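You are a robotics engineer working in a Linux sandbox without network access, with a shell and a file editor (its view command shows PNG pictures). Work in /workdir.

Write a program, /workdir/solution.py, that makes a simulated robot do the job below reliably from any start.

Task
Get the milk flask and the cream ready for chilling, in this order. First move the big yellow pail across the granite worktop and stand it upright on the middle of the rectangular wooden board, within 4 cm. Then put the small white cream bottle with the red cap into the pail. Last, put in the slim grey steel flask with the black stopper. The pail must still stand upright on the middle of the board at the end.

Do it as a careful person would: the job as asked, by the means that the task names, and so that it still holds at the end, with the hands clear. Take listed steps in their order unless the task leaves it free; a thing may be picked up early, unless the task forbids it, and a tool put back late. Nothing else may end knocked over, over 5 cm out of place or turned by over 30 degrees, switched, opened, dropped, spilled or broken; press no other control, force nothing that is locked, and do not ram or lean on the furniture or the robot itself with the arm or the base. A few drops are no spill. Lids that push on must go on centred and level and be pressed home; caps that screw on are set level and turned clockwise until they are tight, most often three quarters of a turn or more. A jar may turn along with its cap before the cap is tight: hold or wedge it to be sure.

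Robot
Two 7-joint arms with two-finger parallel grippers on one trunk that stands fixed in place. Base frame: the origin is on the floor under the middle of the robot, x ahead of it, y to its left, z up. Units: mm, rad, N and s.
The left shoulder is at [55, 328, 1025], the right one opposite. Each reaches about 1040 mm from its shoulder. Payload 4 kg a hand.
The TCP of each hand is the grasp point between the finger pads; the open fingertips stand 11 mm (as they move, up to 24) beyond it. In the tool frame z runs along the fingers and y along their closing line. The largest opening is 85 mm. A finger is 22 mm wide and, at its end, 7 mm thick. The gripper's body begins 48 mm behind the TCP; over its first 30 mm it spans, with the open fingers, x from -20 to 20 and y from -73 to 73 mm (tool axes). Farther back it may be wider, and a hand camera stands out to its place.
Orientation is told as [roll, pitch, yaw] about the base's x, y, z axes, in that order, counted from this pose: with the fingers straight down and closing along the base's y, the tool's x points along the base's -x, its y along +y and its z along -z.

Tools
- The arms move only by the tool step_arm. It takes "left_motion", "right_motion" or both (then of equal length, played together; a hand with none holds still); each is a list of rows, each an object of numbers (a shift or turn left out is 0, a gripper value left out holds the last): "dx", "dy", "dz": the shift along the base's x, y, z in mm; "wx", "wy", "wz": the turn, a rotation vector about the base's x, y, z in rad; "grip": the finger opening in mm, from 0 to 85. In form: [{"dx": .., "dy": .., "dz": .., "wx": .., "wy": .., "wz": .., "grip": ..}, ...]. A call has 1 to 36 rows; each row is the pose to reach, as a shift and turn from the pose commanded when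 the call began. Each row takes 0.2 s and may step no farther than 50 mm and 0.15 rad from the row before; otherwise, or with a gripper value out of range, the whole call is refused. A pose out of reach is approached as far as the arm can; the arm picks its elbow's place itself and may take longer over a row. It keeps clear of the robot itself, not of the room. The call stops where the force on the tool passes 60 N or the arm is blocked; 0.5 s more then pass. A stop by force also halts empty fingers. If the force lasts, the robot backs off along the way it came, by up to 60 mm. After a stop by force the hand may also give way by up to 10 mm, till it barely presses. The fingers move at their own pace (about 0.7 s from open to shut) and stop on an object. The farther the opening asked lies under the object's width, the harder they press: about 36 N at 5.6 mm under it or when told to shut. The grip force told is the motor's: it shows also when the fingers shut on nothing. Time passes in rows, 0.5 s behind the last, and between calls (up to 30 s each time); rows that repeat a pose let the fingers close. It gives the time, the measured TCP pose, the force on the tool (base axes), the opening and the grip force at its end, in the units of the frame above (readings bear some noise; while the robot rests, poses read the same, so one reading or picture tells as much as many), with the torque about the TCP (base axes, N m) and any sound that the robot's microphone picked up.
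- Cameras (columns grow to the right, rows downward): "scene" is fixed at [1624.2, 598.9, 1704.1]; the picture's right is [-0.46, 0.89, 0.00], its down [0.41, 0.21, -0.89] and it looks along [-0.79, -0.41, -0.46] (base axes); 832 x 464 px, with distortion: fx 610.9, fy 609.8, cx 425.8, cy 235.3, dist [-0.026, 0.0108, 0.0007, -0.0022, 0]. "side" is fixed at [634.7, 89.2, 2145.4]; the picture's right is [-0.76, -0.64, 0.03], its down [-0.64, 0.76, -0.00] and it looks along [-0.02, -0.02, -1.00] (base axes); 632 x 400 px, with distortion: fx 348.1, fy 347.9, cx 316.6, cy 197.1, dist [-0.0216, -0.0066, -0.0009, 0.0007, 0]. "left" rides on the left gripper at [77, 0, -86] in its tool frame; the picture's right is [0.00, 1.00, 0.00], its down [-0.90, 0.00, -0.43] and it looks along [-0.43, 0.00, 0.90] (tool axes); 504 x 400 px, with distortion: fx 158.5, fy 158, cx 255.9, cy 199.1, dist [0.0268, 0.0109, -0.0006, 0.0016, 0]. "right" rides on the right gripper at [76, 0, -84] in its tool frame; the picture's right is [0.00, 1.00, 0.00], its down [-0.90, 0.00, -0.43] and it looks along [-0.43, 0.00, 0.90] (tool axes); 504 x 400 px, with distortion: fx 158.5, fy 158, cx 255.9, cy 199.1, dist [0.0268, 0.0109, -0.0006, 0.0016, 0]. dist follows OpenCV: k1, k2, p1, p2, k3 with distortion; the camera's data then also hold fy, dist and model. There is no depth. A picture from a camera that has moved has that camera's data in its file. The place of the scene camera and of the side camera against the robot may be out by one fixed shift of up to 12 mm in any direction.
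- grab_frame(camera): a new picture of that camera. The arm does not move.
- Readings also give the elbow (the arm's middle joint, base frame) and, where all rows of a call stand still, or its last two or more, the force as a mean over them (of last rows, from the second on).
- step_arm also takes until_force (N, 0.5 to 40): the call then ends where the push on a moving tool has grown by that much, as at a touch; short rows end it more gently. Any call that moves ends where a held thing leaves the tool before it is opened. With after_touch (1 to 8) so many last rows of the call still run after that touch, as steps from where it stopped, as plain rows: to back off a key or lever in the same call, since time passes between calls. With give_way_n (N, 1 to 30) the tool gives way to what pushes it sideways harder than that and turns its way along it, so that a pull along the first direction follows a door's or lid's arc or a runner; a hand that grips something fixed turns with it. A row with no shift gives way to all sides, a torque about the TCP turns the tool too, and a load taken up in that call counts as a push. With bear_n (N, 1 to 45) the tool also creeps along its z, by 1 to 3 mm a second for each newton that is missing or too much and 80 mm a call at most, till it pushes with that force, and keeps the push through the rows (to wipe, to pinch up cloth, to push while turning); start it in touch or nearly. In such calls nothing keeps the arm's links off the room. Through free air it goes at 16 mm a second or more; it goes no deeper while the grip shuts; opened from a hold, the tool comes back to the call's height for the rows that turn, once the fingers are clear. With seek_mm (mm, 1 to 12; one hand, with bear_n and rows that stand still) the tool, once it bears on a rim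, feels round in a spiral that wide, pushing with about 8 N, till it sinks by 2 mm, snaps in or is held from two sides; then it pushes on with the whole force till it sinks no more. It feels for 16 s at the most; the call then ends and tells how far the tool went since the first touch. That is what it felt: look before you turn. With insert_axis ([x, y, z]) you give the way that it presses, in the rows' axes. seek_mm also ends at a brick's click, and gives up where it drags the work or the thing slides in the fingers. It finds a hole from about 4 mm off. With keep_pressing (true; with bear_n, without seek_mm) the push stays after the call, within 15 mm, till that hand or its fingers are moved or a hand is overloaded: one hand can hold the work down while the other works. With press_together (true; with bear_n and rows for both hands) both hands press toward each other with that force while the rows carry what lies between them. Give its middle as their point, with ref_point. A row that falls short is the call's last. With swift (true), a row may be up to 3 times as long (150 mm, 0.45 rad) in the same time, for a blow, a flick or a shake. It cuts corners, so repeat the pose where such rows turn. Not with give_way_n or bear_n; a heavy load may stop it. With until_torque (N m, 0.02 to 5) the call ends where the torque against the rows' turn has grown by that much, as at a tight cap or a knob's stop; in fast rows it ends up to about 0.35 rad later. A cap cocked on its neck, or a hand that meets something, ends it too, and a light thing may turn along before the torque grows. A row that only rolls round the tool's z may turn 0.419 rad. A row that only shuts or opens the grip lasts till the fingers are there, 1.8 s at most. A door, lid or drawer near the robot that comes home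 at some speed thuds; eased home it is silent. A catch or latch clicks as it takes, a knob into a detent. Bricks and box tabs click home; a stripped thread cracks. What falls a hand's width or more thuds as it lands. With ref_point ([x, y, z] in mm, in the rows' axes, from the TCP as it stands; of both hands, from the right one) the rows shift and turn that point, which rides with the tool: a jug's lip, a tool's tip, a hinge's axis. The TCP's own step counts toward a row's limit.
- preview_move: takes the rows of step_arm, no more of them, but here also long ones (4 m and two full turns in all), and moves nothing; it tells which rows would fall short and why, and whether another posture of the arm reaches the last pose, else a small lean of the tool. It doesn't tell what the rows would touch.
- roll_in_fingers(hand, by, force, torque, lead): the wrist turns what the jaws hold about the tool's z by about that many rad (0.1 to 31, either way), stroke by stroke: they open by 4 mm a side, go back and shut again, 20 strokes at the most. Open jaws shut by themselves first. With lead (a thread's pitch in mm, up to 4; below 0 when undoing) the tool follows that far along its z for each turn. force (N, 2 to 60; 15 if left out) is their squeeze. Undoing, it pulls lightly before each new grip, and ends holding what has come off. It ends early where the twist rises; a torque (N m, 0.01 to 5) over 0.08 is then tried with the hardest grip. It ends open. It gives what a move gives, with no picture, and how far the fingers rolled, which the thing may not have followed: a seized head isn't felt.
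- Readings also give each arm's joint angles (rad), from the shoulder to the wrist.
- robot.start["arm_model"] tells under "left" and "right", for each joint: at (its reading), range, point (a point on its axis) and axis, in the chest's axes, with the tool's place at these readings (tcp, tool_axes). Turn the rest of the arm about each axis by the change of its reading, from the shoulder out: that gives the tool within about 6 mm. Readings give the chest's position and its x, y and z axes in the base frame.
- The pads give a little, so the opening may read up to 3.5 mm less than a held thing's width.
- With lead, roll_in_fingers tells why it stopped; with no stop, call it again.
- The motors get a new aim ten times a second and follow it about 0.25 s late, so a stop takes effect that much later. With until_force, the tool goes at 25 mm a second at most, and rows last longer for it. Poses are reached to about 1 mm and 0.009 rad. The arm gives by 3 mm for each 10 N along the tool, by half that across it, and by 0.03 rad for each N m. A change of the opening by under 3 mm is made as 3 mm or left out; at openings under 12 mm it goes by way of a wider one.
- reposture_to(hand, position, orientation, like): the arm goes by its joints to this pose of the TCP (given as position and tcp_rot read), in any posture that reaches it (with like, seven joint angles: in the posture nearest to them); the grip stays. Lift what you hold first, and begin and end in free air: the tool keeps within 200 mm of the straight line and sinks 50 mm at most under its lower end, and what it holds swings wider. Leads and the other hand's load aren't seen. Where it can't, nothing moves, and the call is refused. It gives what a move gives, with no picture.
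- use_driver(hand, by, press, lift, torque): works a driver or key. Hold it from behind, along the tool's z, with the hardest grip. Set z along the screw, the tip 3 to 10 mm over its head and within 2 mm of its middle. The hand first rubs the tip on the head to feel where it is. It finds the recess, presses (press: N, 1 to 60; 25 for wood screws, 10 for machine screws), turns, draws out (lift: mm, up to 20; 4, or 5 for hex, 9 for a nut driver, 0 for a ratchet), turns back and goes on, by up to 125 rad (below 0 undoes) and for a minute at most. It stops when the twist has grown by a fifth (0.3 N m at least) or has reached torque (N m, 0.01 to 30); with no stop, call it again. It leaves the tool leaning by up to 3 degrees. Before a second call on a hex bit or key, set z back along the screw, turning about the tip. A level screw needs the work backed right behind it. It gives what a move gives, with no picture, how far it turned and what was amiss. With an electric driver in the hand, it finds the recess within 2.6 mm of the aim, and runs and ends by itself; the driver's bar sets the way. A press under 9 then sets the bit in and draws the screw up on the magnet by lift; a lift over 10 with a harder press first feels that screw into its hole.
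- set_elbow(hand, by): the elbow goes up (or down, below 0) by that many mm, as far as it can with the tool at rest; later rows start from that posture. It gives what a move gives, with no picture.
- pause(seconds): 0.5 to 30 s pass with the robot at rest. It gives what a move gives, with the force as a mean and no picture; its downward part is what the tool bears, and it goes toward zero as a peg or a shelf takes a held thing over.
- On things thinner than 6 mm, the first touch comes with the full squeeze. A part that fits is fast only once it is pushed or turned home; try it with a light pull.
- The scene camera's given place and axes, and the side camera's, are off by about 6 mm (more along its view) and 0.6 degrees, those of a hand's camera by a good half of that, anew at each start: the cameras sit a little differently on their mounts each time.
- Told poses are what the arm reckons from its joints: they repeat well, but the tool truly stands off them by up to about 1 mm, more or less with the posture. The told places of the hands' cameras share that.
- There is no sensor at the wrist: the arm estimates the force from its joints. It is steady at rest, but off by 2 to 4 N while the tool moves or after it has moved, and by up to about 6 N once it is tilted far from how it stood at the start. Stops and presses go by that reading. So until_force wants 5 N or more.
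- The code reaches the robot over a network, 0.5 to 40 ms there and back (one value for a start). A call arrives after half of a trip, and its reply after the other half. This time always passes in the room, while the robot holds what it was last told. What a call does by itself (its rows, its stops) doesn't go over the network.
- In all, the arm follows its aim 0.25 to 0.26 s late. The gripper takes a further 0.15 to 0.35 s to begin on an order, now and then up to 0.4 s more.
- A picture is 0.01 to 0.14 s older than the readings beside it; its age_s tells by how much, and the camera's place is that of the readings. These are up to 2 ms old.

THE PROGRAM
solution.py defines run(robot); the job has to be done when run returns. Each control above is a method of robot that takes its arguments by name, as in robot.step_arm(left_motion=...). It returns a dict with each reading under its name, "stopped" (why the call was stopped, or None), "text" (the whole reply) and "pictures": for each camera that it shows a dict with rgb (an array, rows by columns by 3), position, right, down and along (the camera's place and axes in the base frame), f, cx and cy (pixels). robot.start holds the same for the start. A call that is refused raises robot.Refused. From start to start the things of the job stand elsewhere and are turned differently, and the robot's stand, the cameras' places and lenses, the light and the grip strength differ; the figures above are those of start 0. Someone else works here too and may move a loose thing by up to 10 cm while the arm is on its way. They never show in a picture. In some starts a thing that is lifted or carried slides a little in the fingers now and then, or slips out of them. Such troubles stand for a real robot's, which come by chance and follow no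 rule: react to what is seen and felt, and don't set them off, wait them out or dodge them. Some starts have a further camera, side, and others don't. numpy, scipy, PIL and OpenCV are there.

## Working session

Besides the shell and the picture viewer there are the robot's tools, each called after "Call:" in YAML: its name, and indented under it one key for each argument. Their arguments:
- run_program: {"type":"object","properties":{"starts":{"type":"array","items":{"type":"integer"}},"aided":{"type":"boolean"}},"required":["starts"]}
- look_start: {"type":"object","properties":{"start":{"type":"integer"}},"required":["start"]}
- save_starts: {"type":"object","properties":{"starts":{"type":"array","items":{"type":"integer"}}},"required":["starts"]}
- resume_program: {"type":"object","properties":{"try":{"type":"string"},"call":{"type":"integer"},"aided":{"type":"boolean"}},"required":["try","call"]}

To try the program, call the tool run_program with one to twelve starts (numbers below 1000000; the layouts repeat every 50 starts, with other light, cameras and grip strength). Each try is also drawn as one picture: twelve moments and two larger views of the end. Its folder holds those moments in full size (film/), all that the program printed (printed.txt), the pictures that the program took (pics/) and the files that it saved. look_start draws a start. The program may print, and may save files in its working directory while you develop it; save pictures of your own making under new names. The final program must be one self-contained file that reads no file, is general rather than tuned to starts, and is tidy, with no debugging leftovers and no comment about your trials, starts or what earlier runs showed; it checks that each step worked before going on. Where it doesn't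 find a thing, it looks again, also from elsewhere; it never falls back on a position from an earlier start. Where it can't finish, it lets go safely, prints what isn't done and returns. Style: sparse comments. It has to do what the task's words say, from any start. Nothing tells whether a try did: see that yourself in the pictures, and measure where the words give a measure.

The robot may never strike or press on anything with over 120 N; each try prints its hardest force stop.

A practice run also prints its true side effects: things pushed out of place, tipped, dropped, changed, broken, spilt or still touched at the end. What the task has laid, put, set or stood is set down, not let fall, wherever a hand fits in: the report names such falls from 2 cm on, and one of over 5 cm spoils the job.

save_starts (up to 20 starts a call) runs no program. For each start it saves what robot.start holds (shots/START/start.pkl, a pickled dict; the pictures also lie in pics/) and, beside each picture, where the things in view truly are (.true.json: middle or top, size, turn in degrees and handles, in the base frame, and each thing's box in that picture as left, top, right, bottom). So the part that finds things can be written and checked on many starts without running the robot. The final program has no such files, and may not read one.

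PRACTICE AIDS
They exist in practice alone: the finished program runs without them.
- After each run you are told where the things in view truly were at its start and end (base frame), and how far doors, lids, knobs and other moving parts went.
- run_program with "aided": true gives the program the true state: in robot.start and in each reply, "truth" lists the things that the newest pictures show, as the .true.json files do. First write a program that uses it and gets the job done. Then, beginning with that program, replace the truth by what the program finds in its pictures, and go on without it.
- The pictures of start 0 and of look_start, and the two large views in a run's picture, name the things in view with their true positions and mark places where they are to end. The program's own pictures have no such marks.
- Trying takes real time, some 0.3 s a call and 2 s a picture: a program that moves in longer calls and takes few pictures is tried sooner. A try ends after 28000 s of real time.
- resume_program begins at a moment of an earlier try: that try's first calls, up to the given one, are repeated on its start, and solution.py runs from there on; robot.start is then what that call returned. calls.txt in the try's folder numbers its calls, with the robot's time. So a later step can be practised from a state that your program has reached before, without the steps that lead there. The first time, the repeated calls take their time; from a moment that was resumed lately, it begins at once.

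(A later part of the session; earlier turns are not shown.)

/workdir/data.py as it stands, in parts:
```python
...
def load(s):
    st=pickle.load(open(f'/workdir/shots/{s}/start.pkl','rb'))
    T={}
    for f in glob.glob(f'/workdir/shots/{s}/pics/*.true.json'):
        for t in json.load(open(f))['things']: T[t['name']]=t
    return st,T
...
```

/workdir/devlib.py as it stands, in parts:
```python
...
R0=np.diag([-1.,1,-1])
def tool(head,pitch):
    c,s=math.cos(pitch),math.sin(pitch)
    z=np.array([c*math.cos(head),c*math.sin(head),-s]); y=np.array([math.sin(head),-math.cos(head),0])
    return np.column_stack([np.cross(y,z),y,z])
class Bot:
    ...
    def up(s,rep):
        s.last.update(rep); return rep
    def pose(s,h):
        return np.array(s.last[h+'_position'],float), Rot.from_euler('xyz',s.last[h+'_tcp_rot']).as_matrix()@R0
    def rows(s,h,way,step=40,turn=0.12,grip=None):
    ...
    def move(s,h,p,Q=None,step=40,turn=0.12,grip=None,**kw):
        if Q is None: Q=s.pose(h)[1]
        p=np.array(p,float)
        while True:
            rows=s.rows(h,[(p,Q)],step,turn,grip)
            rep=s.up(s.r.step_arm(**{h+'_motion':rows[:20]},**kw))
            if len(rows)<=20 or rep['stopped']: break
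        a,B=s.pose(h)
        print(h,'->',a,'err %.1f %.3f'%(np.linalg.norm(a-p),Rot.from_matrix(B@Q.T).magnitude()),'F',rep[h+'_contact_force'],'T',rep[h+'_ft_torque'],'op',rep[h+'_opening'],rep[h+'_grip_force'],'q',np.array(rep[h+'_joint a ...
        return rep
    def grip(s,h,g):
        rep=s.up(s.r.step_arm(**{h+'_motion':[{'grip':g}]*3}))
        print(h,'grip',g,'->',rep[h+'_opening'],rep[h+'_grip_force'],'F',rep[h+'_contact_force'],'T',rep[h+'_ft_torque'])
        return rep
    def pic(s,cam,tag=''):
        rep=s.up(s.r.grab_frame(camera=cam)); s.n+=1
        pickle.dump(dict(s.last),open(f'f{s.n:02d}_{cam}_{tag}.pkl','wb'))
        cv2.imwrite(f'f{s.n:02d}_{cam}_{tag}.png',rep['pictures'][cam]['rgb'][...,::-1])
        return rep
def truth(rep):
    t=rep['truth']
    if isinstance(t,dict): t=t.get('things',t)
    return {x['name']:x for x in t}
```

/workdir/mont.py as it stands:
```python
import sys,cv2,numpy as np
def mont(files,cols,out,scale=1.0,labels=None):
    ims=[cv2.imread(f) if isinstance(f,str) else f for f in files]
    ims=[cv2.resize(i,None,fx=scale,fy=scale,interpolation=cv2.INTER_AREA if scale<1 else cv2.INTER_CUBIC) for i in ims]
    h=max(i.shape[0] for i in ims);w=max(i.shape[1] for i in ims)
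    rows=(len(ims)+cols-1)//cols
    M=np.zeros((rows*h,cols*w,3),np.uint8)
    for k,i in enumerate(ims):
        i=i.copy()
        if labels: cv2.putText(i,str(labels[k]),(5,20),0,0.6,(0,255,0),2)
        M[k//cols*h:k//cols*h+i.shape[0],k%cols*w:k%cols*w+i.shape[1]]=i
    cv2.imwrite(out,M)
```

View /workdir/v/a.png

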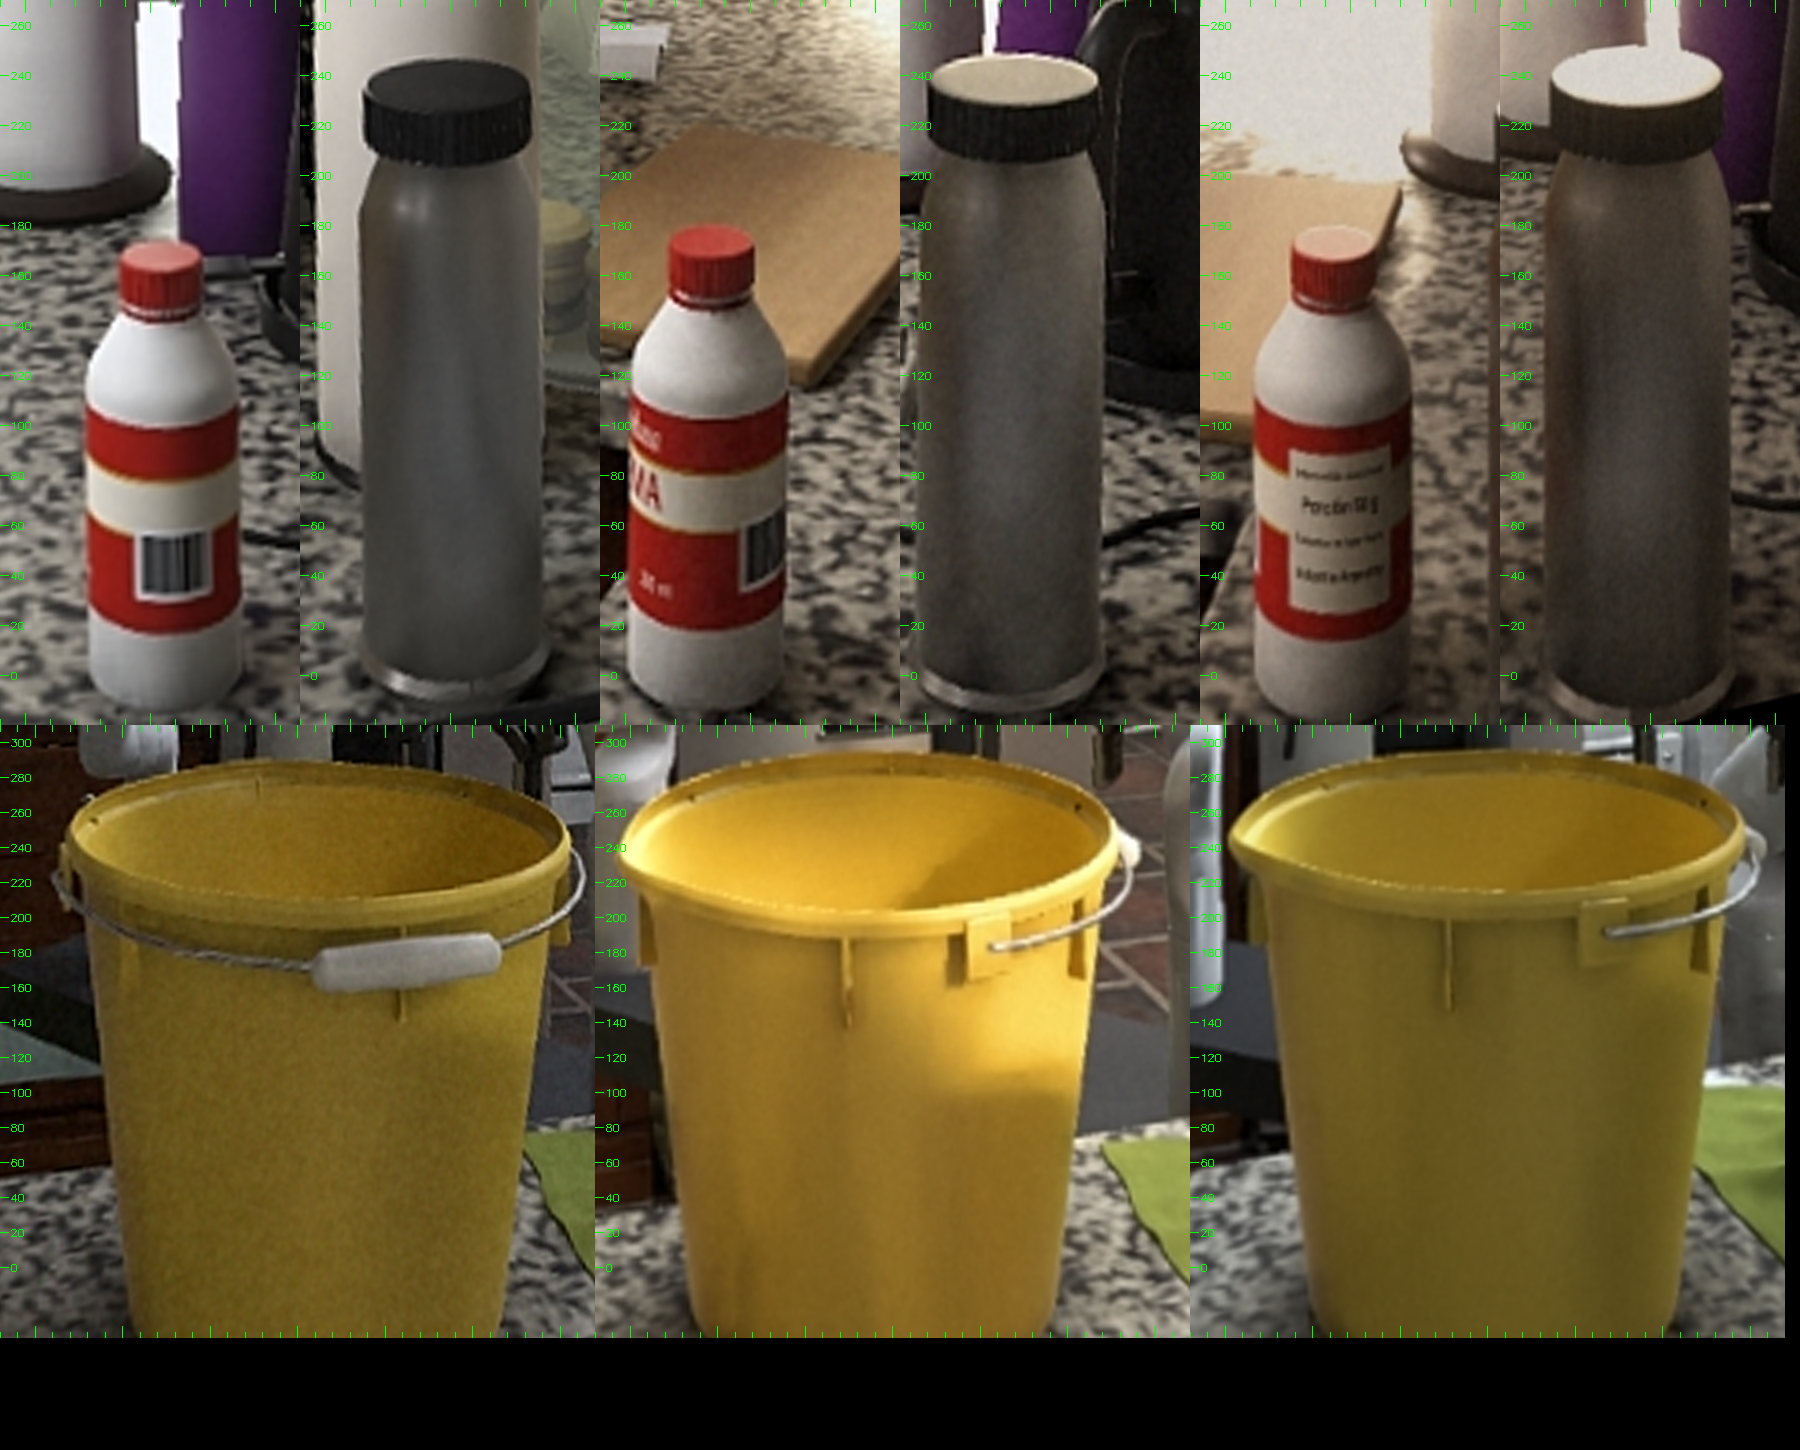

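```bash
cd /workdir; cat >> devlib.py <<'E'
def rpy(Q): return [float(v) for v in Rot.from_matrix(Q@R0.T).as_euler('xyz')]
def rim_tool(az,pitch,sense,taper=0.11):
    n=np.array([math.cos(az),math.sin(az),0]); t=sense*np.array([-n[1],n[0],0]); up=np.array([0,0,1.])
    u=n*math.sin(taper)+up*math.cos(taper)
    z=math.cos(pitch)*t-math.sin(pitch)*u; x=math.sin(pitch)*t+math.cos(pitch)*u
    return np.column_stack([x,np.cross(z,x),z]),n,u
E
cat > solution.py <<'E'
import sys; sys.path.insert(0,'/workdir')
from devlib import *
def run(robot):
    b=Bot(robot)
    T=truth(robot.start)
    like={'left':[-2.17,0.18,-2.56,1.37,0.37,1.18,-0.35],'right':[1.16,-0.24,0.6,1.4,0.52,1.24,-0.51]}
    for h in ['left','right']:
        p,Q=b.pose(h)
        rep=b.move(h,p+[0,0,110])
        try:
            rep=b.up(robot.reposture_to(hand=h,position=[480,p[1]*0.8,1340],orientation=rpy(tool(0,math.radians(40))),like=like[h]))
            print(rep['text'].split('\n')[0], rep[h+'_position'],rep[h+'_joint angles'],rep[h+'_elbow'],rep['stopped'])
        except robot.Refused as e: print(e)
        b.pic(h,'survey')
    S=np.array([60,330,1025.]); Q=tool(-0.3,math.radians(35))
    d=np.array([math.cos(-0.3)*math.cos(0.75),math.sin(-0.3)*math.cos(0.75),math.sin(0.75)])
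    for L in [690,710,720,725,730,735,700]:
        b.move('left',S+d*L+Q[:,2]*309.5,Q)
    b.pic('left','far')
    c=np.array(T['bucket']['centre']); c[2]=1165
    for pitch,depth in [(45,12),(45,5),(60,22)]:
        Q,n,u=rim_tool(math.radians(-110),math.radians(pitch),1)
        g=c+n*132-u*depth
        b.move('left',g+u*90,Q,grip=45); b.pic('left','above')
        b.move('left',g,Q,step=12); b.pic('left','at')
        b.grip('left',0)
        rep=b.pic('left','shut'); print(truth(rep)['bucket'])
        b.move('left',g+[0,0,30],Q,step=8)
        rep=b.pic('left','30'); print(truth(rep)['bucket'])
        b.move('left',g+[0,0,70],Q,step=10)
        rep=b.up(robot.pause(seconds=2)); print(rep['left_contact_force'],rep['left_ft_torque'])
        rep=b.pic('scene','lift'); print(truth(rep)['bucket'])
        b.move('left',g,Q,step=8)
        b.grip('left',45)
        b.move('left',g+u*90,Q,step=15)
        rep=b.pic('left','after'); print(truth(rep)['bucket']); c[:2]=truth(rep)['bucket']['centre'][:2]
E
```

```text
(no output)
```

Call:
run_program:
  starts: [0]
  aided: true

```text
start 0: the program ran to its end; ended at 78 s after 59 calls; force stops 0; side effects: none; picture: runs/007_start0/film.png
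truly, at the start (base frame, mm): bucket middle [627.0, 311.0, 1032.0], turned -140.0 degrees; wooden board middle [810.0, 81.0, 908.0], turned 40.0 degrees; cream bottle middle [721.0, -206.0, 984.0], turned 29.0 degrees; pail top [627.0, 311.0, 904.0], turned -140.0 degrees; steel flask middle [809.0, -292.0, 1017.0], turned 40.0 degrees; bucket handle middle [541.0, 413.0, 1138.0], turned to 93.0 degrees (shut 93.0, open -93.0); oven temperature knob middle [376.0, -417.0, 792.0], turned to 0.0 degrees (shut 0.0, open 255.0); oven timer knob middle [478.0, -331.0, 792.0], turned to 0.0 degrees (shut 0.0, open 240.0); black scarf middle [233.0, 624.0, 946.0], its own corners [[237.0, 806.0, 903.0], [110.0, 648.0, 846.0], [234.0, 502.0, 851.0], [401.0, 593.0, 906.0]], 46% lying open; lid middle [721.0, -206.0, 1063.0], turned 29.0 degrees; oven function knob middle [270.0, -506.0, 792.0], turned to 0.0 degrees (shut 0.0, open 120.0); bombilla straw middle [682.0, 585.0, 990.0], turned 62.0 degrees; steel flask stopper middle [809.0, -292.0, 1127.0], turned 40.0 degrees
truly, at the end (base frame, mm): bucket middle [660.0, 259.0, 1032.0], turned -140.0 degrees; wooden board middle [810.0, 81.0, 908.0], turned 40.0 degrees; cream bottle middle [721.0, -206.0, 984.0], turned 29.0 degrees; pail top [660.0, 259.0, 904.0], turned -140.0 degrees; steel flask middle [809.0, -292.0, 1017.0], turned 40.0 degrees; bucket handle middle [575.0, 361.0, 1138.0], turned to 93.0 degrees (shut 93.0, open -93.0); lid middle [721.0, -206.0, 1063.0], turned 29.0 degrees; steel flask stopper middle [809.0, -292.0, 1127.0], turned 40.0 degrees
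truly, parts that move: bucket handle turns from 93 (shut) to -93 (open) degrees: 93 at the start, 93 to 93 on the way, 93 at the end; oven temperature knob turns from 0 (shut) to 255 (open) degrees: 0 at the start, 0 to 0 on the way, 0 at the end; oven timer knob turns from 0 (shut) to 240 (open) degrees: 0 at the start, 0 to 0 on the way, 0 at the end; oven function knob turns from 0 (shut) to 120 (open) degrees: 0 at the start, 0 to 0 on the way, 0 at the end; kettle lid turns from 0 (shut) to 82 (open) degrees: -0 at the start, -0 to -0 on the way, -0 at the end
ucket', 'centre': [635.0, 223.0, 1070.0], 'size': [280.0, 276.0, 265.0], 'yaw': -137.0, 'tilt': 16, 'foot_top_z': [890.0, 1249.0]}
left -> [ 595.9  136.3 1160.3] err 0.4 0.022 F [-2.8, 2.1, 0.9] T [-0.04, -0.07, -0.26] op 8.7 35.7 q [-2.02 -0.18 -2.24  1.65 -0.16  0.59  0.21] elb [  80.  252. 1438.] None []
left grip 45 -> 45.2 0.0 F [-3.0, 1.5, 0.4] T [-0.1, -0.17, -0.15]
left -> [ 593.5  126.9 1247.8] err 1.9 0.035 F [-2.3, 1.1, 1.1] T [-0.24, 0.17, -0.02] op 45.2 0.1 q [-2.01 -0.16 -2.19  1.39 -0.2   0.87  0.21] elb [  77.  258. 1439.] None []
{'name': 'bucket', 'centre': [656.0, 257.0, 1032.0], 'size': [280.0, 276.0, 265.0], 'yaw': -140.0, 'tilt': 0, 'foot_top_z': [900.0, 1165.0]}
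left -> [ 608.1  125.7 1233.1] err 0.6 0.003 F [-2.2, 1.2, 1.1] T [-0.04, -0.14, -0.27] op 45.2 0.0 q [-2.27 -0.39 -2.28  1.02 -0.32  1.32  0.25] elb [ 153.  196. 1413.] None []
left -> [ 611.5  136.1 1143.3] err 0.9 0.001 F [-2.5, 1.5, 1.0] T [0.05, -0.37, -0.15] op 45.2 0.1 q [-2.22 -0.38 -2.27  1.33 -0.33  1.03  0.3 ] elb [ 143.  194. 1415.] None []
left grip 0 -> 8.1 35.9 F [-1.8, 0.2, 1.4] T [0.55, -0.17, 0.08]
{'name': 'bucket', 'centre': [657.0, 258.0, 1033.0], 'size': [280.0, 276.0, 265.0], 'yaw': -140.0, 'tilt': 0, 'foot_top_z': [899.0, 1167.0]}
left -> [ 611.9  135.5 1172.6] err 0.6 0.017 F [-3.1, -0.3, -1.3] T [0.02, -0.17, 0.11] op 8.1 35.7 q [-2.24 -0.37 -2.26  1.24 -0.35  1.12  0.31] elb [ 145.  197. 1415.] None []
{'name': 'bucket', 'centre': [656.0, 251.0, 1040.0], 'size': [280.0, 276.0, 265.0], 'yaw': -140.0, 'tilt': 5, 'foot_top_z': [893.0, 1188.0]}
left -> [ 611.   134.6 1213.4] err 1.0 0.005 F [-1.5, 1.3, -3.9] T [-0.68, 0.06, -0.19] op 8.1 35.9 q [-2.28 -0.38 -2.28  1.09 -0.33  1.26  0.28] elb [ 152.  198. 1414.] None []
[-2.0, 1.4, -3.6] [-0.7, 0.02, -0.19]
{'name': 'bucket', 'centre': [651.0, 234.0, 1068.0], 'size': [280.0, 276.0, 265.0], 'yaw': -141.0, 'tilt': 11, 'foot_top_z': [900.0, 1236.0]}
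left -> [ 612.5  134.5 1153.4] err 10.3 0.028 F [-1.7, -3.3, 12.6] T [0.72, -0.17, -0.1] op 8.4 35.8 q [-2.22 -0.37 -2.29  1.3  -0.29  1.05  0.28] elb [ 143.  194. 1415.] None []
left grip 45 -> 45.5 0.0 F [-0.7, 0.1, -1.2] T [0.21, -0.11, -0.15]
left -> [ 607.8  126.5 1221.7] err 10.9 0.033 F [-2.6, 2.1, -0.7] T [-0.31, -0.32, -0.33] op 45.5 0.2 q [-2.28 -0.38 -2.26  1.06 -0.36  1.3   0.27] elb [ 153.  197. 1413.] None []
{'name': 'bucket', 'centre': [660.0, 259.0, 1032.0], 'size': [280.0, 276.0, 265.0], 'yaw': -140.0, 'tilt': 0, 'foot_top_z': [900.0, 1165.0]}
```

```bash
cd /workdir; cut -c1-200 runs/007_start0/printed.txt | sed "s/'size': \[280.0, 276.0, 265.0\], //; s/{'name': 'bucket', //" | head -37; python3 -c "
from mont import *
import glob
f=sorted(glob.glob('runs/007_start0/f*_*.png'));print([x[16:] for x in f])
mont([f[i] for i in [0,3,4,5,6,7]],3,'v/a.png',1)
"
```

```text
left -> [ 373.5  335.2 1239.4] err 0.3 0.003 F [-1.8, -0.4, 1.0] T [0.19, -0.21, -0.05] op 85.3 0.0 q [-2.07 -0.31 -1.44  1.17 -0.34  1.99 -2.65] elb [ 116.  205. 1423.] None []
t: 8.0 [480.2, 268.5, 1340.1] [-2.066, 0.279, -2.623, 1.461, 0.578, 1.157, -0.539] [-9.0, 421.0, 1430.1] None
right -> [ 373.4 -336.  1239.6] err 0.5 0.003 F [2.0, -1.5, -3.8] T [0.14, 0.35, -0.03] op 85.3 0.1 q [ 1.27  0.29  1.84  1.23 -0.31  1.98 -2.68] elb [ 111. -212. 1426.] None []
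t: 15.7 [480.2, -268.4, 1340.0] [1.124, -0.314, 0.457, 1.484, 0.651, 1.216, -0.628] [10.9, -447.0, 1426.0] None
left -> [ 784.9  105.4 1317.2] err 0.9 0.006 F [-3.4, 1.2, 1.7] T [-0.01, -0.06, -0.09] op 85.3 0.1 q [-2.64 -0.57 -2.47  0.69 -0.61  1.03  0.27] elb [ 253.  205. 1377.] None []
left -> [ 797.8  102.  1333. ] err 1.8 0.004 F [-1.7, 0.4, 1.0] T [0.03, 0.23, 0.09] op 85.3 0.1 q [-2.7  -0.63 -2.46  0.51 -0.63  1.13  0.2 ] elb [ 281.  207. 1362.] None []
left -> [ 805.5   99.1 1337. ] err 1.3 0.007 F [-5.7, 2.4, 1.7] T [-0.15, -0.06, -0.04] op 85.3 0.1 q [-2.73 -0.67 -2.46  0.42 -0.64  1.17  0.17] elb [ 295.  209. 1353.] None []
left -> [ 809.2   98.6 1340.9] err 0.8 0.008 F [-2.5, -0.6, 1.8] T [0.06, 0.13, 0.04] op 85.3 0.0 q [-2.78 -0.7  -2.48  0.31 -0.65  1.23  0.15] elb [ 311.  216. 1343.] None []
left -> [ 813.6   97.5 1345.5] err 1.2 0.004 F [-2.4, 0.7, 1.4] T [0.01, 0.23, 0.02] op 85.3 0.0 q [-2.8  -0.73 -2.48  0.23 -0.66  1.26  0.11] elb [ 323.  219. 1335.] None []
left -> [ 814.6   96.2 1348.9] err 1.4 0.003 F [-2.7, 0.1, 1.9] T [0.12, 0.21, 0.08] op 85.3 0.1 q [-2.83 -0.76 -2.49  0.13 -0.67  1.31  0.08] elb [ 335.  225. 1326.] None []
left -> [ 791.9  103.1 1325.6] err 1.2 0.005 F [-1.8, 0.7, 2.1] T [0.06, 0.19, 0.18] op 85.3 0.0 q [-2.65 -0.6  -2.44  0.62 -0.64  1.07  0.24] elb [ 264.  203. 1370.] None []
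left -> [ 578.9  179.1 1241.2] err 1.3 0.007 F [-0.8, -0.4, 2.1] T [0.09, 0.16, 0.13] op 45.2 0.0 q [-1.99 -0.06 -2.17  1.49 -0.11  0.83  0.24] elb [  58.  297. 1445.] None []
left -> [ 581.9  190.2 1158.9] err 6.2 0.012 F [-2.3, 3.2, 9.8] T [-0.65, -0.05, -0.19] op 45.2 0.3 q [-2.08 -0.08 -2.21  1.74 -0.23  0.57  0.36] elb [  65.  289. 1444.] None []
left grip 0 -> 0.0 28.9 F [-3.2, 0.6, 8.3] T [0.0, 0.36, -0.15]
'centre': [659.0, 264.0, 1032.0], 'yaw': -143.0, 'tilt': 0, 'foot_top_z': [899.0, 1164.0]}
left -> [ 582.6  188.1 1178.8] err 4.3 0.007 F [-4.1, 0.2, 0.2] T [0.09, -0.44, 0.01] op 0.0 29.2 q [-2.03 -0.07 -2.19  1.68 -0.16  0.63  0.3 ] elb [  62.  291. 1444.] None []
'centre': [660.0, 264.0, 1032.0], 'yaw': -143.0, 'tilt': 0, 'foot_top_z': [900.0, 1165.0]}
left -> [ 583.   188.4 1223.7] err 1.0 0.008 F [-2.8, 1.7, 0.5] T [-0.09, -0.15, 0.06] op 0.0 29.1 q [-2.01 -0.06 -2.15  1.55 -0.16  0.78  0.29] elb [  59.  295. 1444.] None []
[-2.7, 1.7, 0.5] [-0.08, -0.13, 0.04]
'centre': [660.0, 264.0, 1032.0], 'yaw': -143.0, 'tilt': 0, 'foot_top_z': [900.0, 1165.0]}
left -> [ 581.8  187.9 1158.1] err 5.1 0.007 F [-4.9, 3.0, 11.4] T [-0.29, 0.41, -0.19] op 0.0 28.9 q [-2.09 -0.08 -2.24  1.75 -0.21  0.56  0.36] elb [  65.  290. 1444.] None []
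left grip 45 -> 45.2 0.2 F [-0.6, 3.1, 5.8] T [-0.43, 0.47, -0.18]
left -> [ 578.8  178.2 1234.5] err 8.1 0.019 F [-3.2, -0.3, 0.9] T [-0.07, -0.07, 0.09] op 45.2 0.1 q [-1.98 -0.06 -2.18  1.51 -0.07  0.81  0.21] elb [  58.  296. 1445.] None []
'centre': [641.0, 260.0, 1032.0], 'yaw': -133.0, 'tilt': 0, 'foot_top_z': [900.0, 1165.0]}
left -> [ 594.   127.1 1248.9] err 1.5 0.007 F [-3.0, 1.8, -0.8] T [-0.19, -0.31, -0.22] op 45.2 0.0 q [-2.02 -0.16 -2.23  1.37 -0.14  0.88  0.17] elb [  78.  257. 1439.] None []
left -> [ 595.4  136.9 1159.9] err 0.8 0.003 F [-4.8, 1.0, 1.0] T [-0.04, -0.3, -0.09] op 45.2 0.1 q [-2.05 -0.17 -2.27  1.66 -0.18  0.59  0.23] elb [  80.  256. 1439.] None []
left grip 0 -> 8.7 35.4 F [-2.9, 0.2, 2.8] T [0.42, 0.44, 0.16]
'centre': [656.0, 258.0, 1033.0], 'yaw': -139.0, 'tilt': 0, 'foot_top_z': [900.0, 1165.0]}
left -> [ 595.5  135.8 1190. ] err 0.9 0.010 F [-2.5, 2.1, -4.3] T [-0.37, -0.25, -0.02] op 8.7 35.7 q [-2.02 -0.15 -2.24  1.58 -0.17  0.67  0.21] elb [  76.  261. 1440.] None []
'centre': [651.0, 239.0, 1045.0], 'yaw': -140.0, 'tilt': 8, 'foot_top_z': [888.0, 1203.0]}
left -> [ 595.7  136.2 1230. ] err 0.4 0.004 F [-3.5, 0.7, -3.0] T [-0.48, -0.04, -0.11] op 9.6 35.9 q [-2.   -0.16 -2.2   1.45 -0.15  0.81  0.2 ] elb [  76.  259. 1440.] None []
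[-3.3, -0.1, -3.2] [-0.44, -0.04, -0.06]
'centre': [635.0, 223.0, 1070.0], 'yaw': -137.0, 'tilt': 16, 'foot_top_z': [890.0, 1249.0]}
left -> [ 595.9  136.3 1160.3] err 0.4 0.022 F [-2.8, 2.1, 0.9] T [-0.04, -0.07, -0.26] op 8.7 35.7 q [-2.02 -0.18 -2.24  1.65 -0.16  0.59  0.21] elb [  80.  252. 1438.] None []
left grip 45 -> 45.2 0.0 F [-3.0, 1.5, 0.4] T [-0.1, -0.17, -0.15]
left -> [ 593.5  126.9 1247.8] err 1.9 0.035 F [-2.3, 1.1, 1.1] T [-0.24, 0.17, -0.02] op 45.2 0.1 q [-2.01 -0.16 -2.19  1.39 -0.2   0.87  0.21] elb [  77.  258. 1439.] None []
'centre': [656.0, 257.0, 1032.0], 'yaw': -140.0, 'tilt': 0, 'foot_top_z': [900.0, 1165.0]}
['f01_left_survey.png', 'f02_right_survey.png', 'f03_left_far.png', 'f04_left_above.png', 'f05_left_at.png', 'f06_left_shut.png', 'f07_left_30.png', 'f08_scene_lift.png', 'f09_left_after.png', 'f10_left_above.png', 'f11_left_at.png', 'f12_left_shut.png', 'f13_left_30.png', 'f14_scene_lift.png', 'f15_left_after.png', 'f16_left_above.png', 'f17_left_at.png', 'f18_left_shut.png', 'f19_left_30.png', 'f20_scene_lift.png', 'f21_left_after.png']
```

View /workdir/v/a.png

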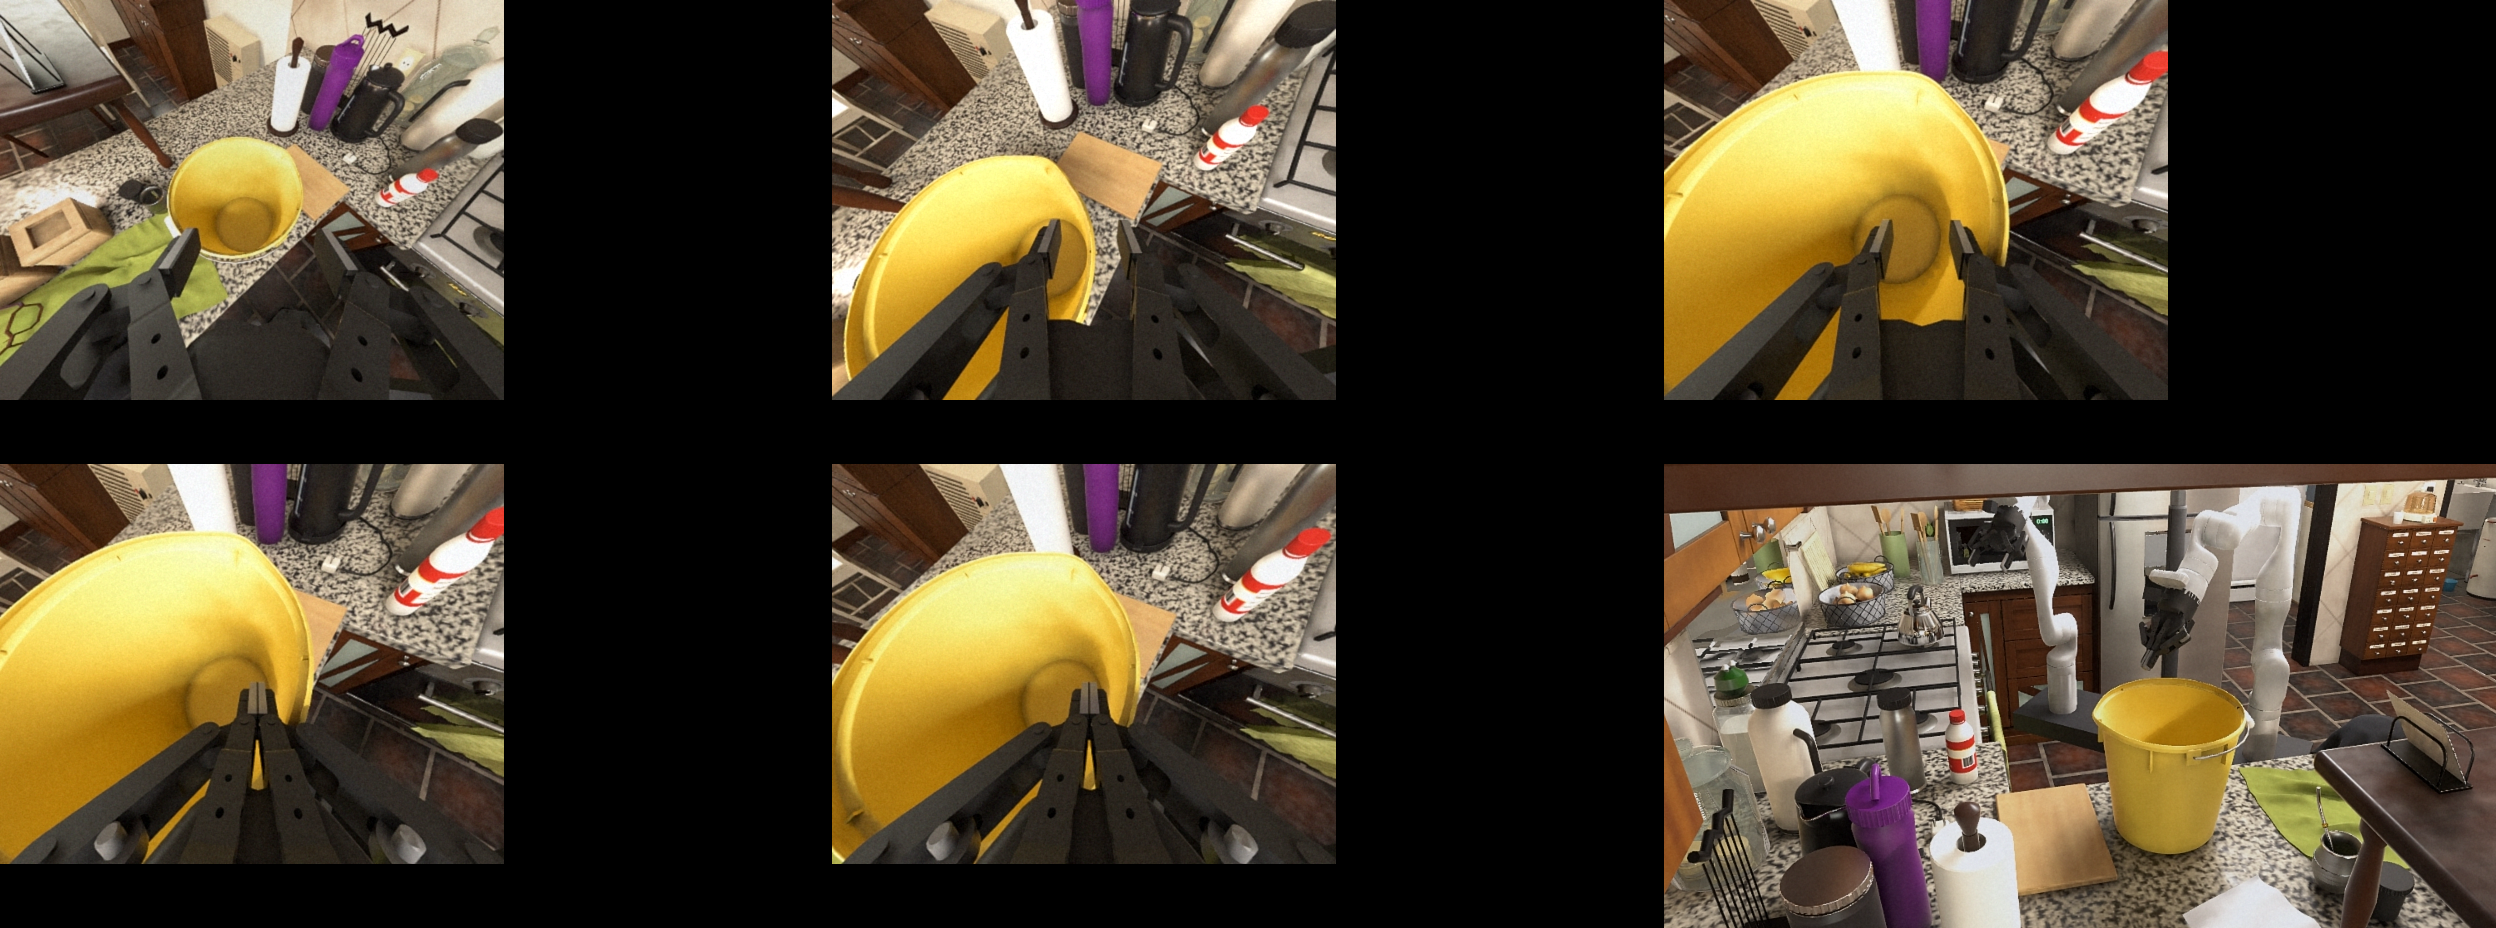

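```bash
cd /workdir; python3 - <<'E'
import pickle,glob
from devlib import *
for f in sorted(glob.glob('runs/007_start0/f0[3-6]*.pkl')):
    r=pickle.load(open(f,'rb')); print(f[16:],r['t'],r['left_position'],truth(r)['bucket']['centre'],truth(r)['bucket']['yaw'])
E
sed -n 14,22p runs/007_start0/calls.txt | cut -c1-200
cat > solution.py <<'E'
import sys; sys.path.insert(0,'/workdir')
from devlib import *
def run(robot):
    b=Bot(robot)
    T=truth(robot.start)
    h='left'
    p,Q=b.pose(h)
    rep=b.move(h,p+[0,0,110])
    b.up(robot.reposture_to(hand=h,position=[480,p[1]*0.8,1340],orientation=rpy(tool(0,math.radians(40))),like=[-2.17,0.18,-2.56,1.37,0.37,1.18,-0.35]))
    def show(tag,cam='left'):
        t=truth(b.pic(cam,tag))['bucket']; c=np.array(t['centre']); p=b.pose(h)[0]
        print('   ###',tag,c,'tilt',t['tilt'],t['foot_top_z'],'rel n %.0f t %.0f z %.0f'%((c-p)@n,(c-p)@np.array([-n[1],n[0],0]),(c-p)[2])); return c
    n=np.array([1.,0,0]); c=show('s')
    for pitch,depth,roll in [(45,12,0.25),(40,8,0.3),(50,17,0.22),(35,4,0.3)]:
        Q,n,u=rim_tool(math.radians(-105),math.radians(pitch),1)
        print('=====',pitch,depth,roll)
        for k in range(3):
            g=np.array([c[0],c[1],1165])+n*133-u*depth
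            b.move('left',g+u*50,Q,grip=45)
            c2=show('above')
            if np.linalg.norm((c2-c)[:2])<4: break
            c=c2
        b.move('left',g,Q,step=12)
        b.grip('left',0)
        show('shut')
        t=np.array([-n[1],n[0],0])
        Q2=Rot.from_rotvec(t*roll).as_matrix()@Q
        b.move('left',g+[0,0,12],Q2,turn=0.04); show('roll')
        b.move('left',g+[0,0,45],Q2,step=8); show('lift')
        b.move('left',g+[40,-40,45],Q2,step=15);b.move('left',g+[0,0,45],Q2,step=15)
        rep=b.up(robot.pause(seconds=4))
        show('later','scene')
        b.move('left',g+[0,0,10],Q2,step=8)
        b.move('left',g,Q,turn=0.04)
        b.grip('left',45)
        b.move('left',g+u*50,Q,step=15)
        c=show('after')
E
```

```text
f03_left_far.pkl 24.7 [791.9, 103.1, 1325.6] [627.0, 311.0, 1032.0] -140.0
f04_left_above.pkl 26.6 [578.9, 179.1, 1241.2] [627.0, 311.0, 1032.0] -140.0
f05_left_at.pkl 28.8 [581.9, 190.2, 1158.9] [648.0, 250.0, 1032.0] -142.0
f06_left_shut.pkl 30.8 [581.5, 188.5, 1158.1] [659.0, 264.0, 1032.0] -143.0
14 24.7 s grab_frame
15 26.6 s step_arm
16 26.6 s grab_frame
17 28.8 s step_arm
18 28.8 s grab_frame
19 30.8 s step_arm
20 30.8 s grab_frame
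21 32.1 s step_arm
22 32.1 s grab_frame
```

Call:
run_program:
  starts: [1]
  aided: true

```text
start 1: the program ran to its end; ended at 102 s after 77 calls; force stops 0; side effects: none; picture: runs/008_start1/film.png
truly, at the start (base frame, mm): bucket middle [573.0, 358.0, 1032.0], turned -136.0 degrees; wooden board middle [782.0, 170.0, 908.0], turned -136.0 degrees; cream bottle middle [725.0, -222.0, 984.0], turned -167.0 degrees; pail top [573.0, 358.0, 904.0], turned -136.0 degrees; steel flask middle [847.0, -430.0, 1017.0], turned -60.0 degrees; bucket handle middle [481.0, 453.0, 1138.0], turned to 93.0 degrees (shut 93.0, open -93.0); oven temperature knob middle [372.0, -386.0, 792.0], turned to 0.0 degrees (shut 0.0, open 255.0); oven timer knob middle [469.0, -292.0, 792.0], turned to 0.0 degrees (shut 0.0, open 240.0); lid middle [725.0, -222.0, 1063.0], turned -167.0 degrees; oven function knob middle [273.0, -481.0, 792.0], turned to 0.0 degrees (shut 0.0, open 120.0); black scarf middle [159.0, 644.0, 946.0], its own corners [[150.0, 825.0, 903.0], [34.0, 659.0, 846.0], [168.0, 522.0, 851.0], [328.0, 624.0, 906.0]], 46% lying open; bombilla straw middle [610.0, 635.0, 990.0], turned 66.0 degrees; steel mate cup middle [614.0, 655.0, 945.0], turned -136.0 degrees
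truly, at the end (base frame, mm): bucket middle [615.0, 357.0, 1032.0], turned -135.0 degrees; wooden board middle [782.0, 170.0, 908.0], turned -136.0 degrees; cream bottle middle [725.0, -222.0, 984.0], turned -167.0 degrees; pail top [615.0, 357.0, 904.0], turned -135.0 degrees; steel flask middle [847.0, -430.0, 1017.0], turned -60.0 degrees; bucket handle middle [520.0, 451.0, 1138.0], turned to 93.0 degrees (shut 93.0, open -93.0); oven temperature knob middle [372.0, -386.0, 792.0], turned to 0.0 degrees (shut 0.0, open 255.0); oven timer knob middle [469.0, -292.0, 792.0], turned to 0.0 degrees (shut 0.0, open 240.0); lid middle [725.0, -222.0, 1063.0], turned -167.0 degrees; oven function knob middle [273.0, -481.0, 792.0], turned to 0.0 degrees (shut 0.0, open 120.0)
truly, parts that move: bucket handle turns from 93 (shut) to -93 (open) degrees: 93 at the start, 93 to 93 on the way, 93 at the end; oven temperature knob turns from 0 (shut) to 255 (open) degrees: 0 at the start, 0 to 0 on the way, 0 at the end; oven timer knob turns from 0 (shut) to 240 (open) degrees: 0 at the start, 0 to 0 on the way, 0 at the end; oven function knob turns from 0 (shut) to 120 (open) degrees: 0 at the start, 0 to 0 on the way, 0 at the end
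n -132 t 4 z -162
===== 35 4 0.3
left -> [ 542.8  214.5 1210.4] err 0.6 0.006 F [-1.3, 2.3, -1.3] T [-0.5, -0.22, -0.45] op 44.8 0.0 q [-1.88  0.22 -2.31  1.89  0.65  0.51 -0.47] elb [  18.  408. 1437.] None []
   ### above [ 607.  359. 1032.] tilt 0 [900.0, 1165.0] rel n -156 t 25 z -178
left -> [ 571.2  226.1 1210.9] err 0.5 0.005 F [-2.9, 0.4, -1.6] T [-0.3, -0.53, -0.07] op 44.8 0.1 q [-1.76  0.16 -2.09  1.82  0.46  0.47 -0.25] elb [  34.  387. 1441.] None []
   ### above [ 607.  359. 1032.] tilt 0 [900.0, 1165.0] rel n -138 t 0 z -179
left -> [ 572.9  231.2 1160.5] err 0.6 0.007 F [-0.5, 0.7, -0.4] T [-0.13, -0.18, -0.1] op 44.8 0.1 q [-1.7   0.11 -1.95  1.97  0.42  0.27 -0.22] elb [  41.  368. 1444.] None []
left grip 0 -> 8.8 26.8 F [-4.3, 1.5, -0.4] T [-0.08, -0.41, 0.05]
   ### shut [ 613.  359. 1033.] tilt 0 [900.0, 1165.0] rel n -134 t 5 z -128
left -> [ 571.6  230.8 1172.9] err 1.1 0.023 F [-1.5, 0.9, -5.9] T [-0.77, -0.26, -0.29] op 8.0 26.8 q [-1.94  0.07 -2.29  1.96  0.96  0.39 -0.61] elb [  37.  346. 1445.] None []
   ### roll [ 613.  356. 1040.] tilt 2 [899.0, 1180.0] rel n -132 t 8 z -133
left -> [ 572.7  232.  1205.6] err 1.1 0.016 F [-2.5, 1.9, -6.9] T [-0.91, -0.2, -0.43] op 8.0 26.8 q [-1.89  0.09 -2.3   1.89  0.94  0.51 -0.54] elb [  34.  358. 1444.] None []
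   ### lift [ 616.  361. 1077.] tilt 1 [942.0, 1213.0] rel n -136 t 8 z -129
left -> [ 612.5  190.2 1207. ] err 1.2 0.003 F [-1.2, 0.3, -5.0] T [-0.69, 0.01, -0.09] op 8.0 26.4 q [-1.93 -0.09 -2.24  1.75  0.61  0.43 -0.32] elb [  60.  285. 1444.] None []
left -> [ 573.4  230.7 1205.8] err 0.8 0.000 F [-0.7, -0.8, -4.5] T [-0.61, 0.06, -0.11] op 8.0 26.9 q [-1.92  0.09 -2.31  1.88  0.89  0.5  -0.5 ] elb [  33.  356. 1444.] None []
   ### later [ 616.  358. 1076.] tilt 1 [939.0, 1213.0] rel n -134 t 8 z -130
left -> [ 572.   231.6 1170.7] err 1.0 0.003 F [-3.1, 0.3, -3.9] T [-0.56, -0.03, -0.03] op 8.0 27.0 q [-1.94  0.06 -2.3   1.97  1.03  0.4  -0.67] elb [  38.  343. 1445.] None []
left -> [ 574.   231.2 1162.3] err 1.8 0.023 F [-2.2, -0.5, -1.5] T [-0.34, -0.51, -0.17] op 8.8 27.4 q [-1.74  0.1  -1.98  1.96  0.42  0.27 -0.21] elb [  40.  362. 1444.] None []
left grip 45 -> 45.2 0.1 F [-1.1, -0.7, -1.0] T [-0.18, -0.21, -0.06]
left -> [ 570.4  224.7 1208.9] err 2.2 0.034 F [-0.4, 1.6, -3.4] T [-0.24, -0.52, -0.33] op 45.2 0.1 q [-1.75  0.17 -2.08  1.84  0.44  0.44 -0.26] elb [  34.  392. 1440.] None []
   ### after [ 615.  357. 1032.] tilt 0 [900.0, 1165.0] rel n -139 t 9 z -177
```

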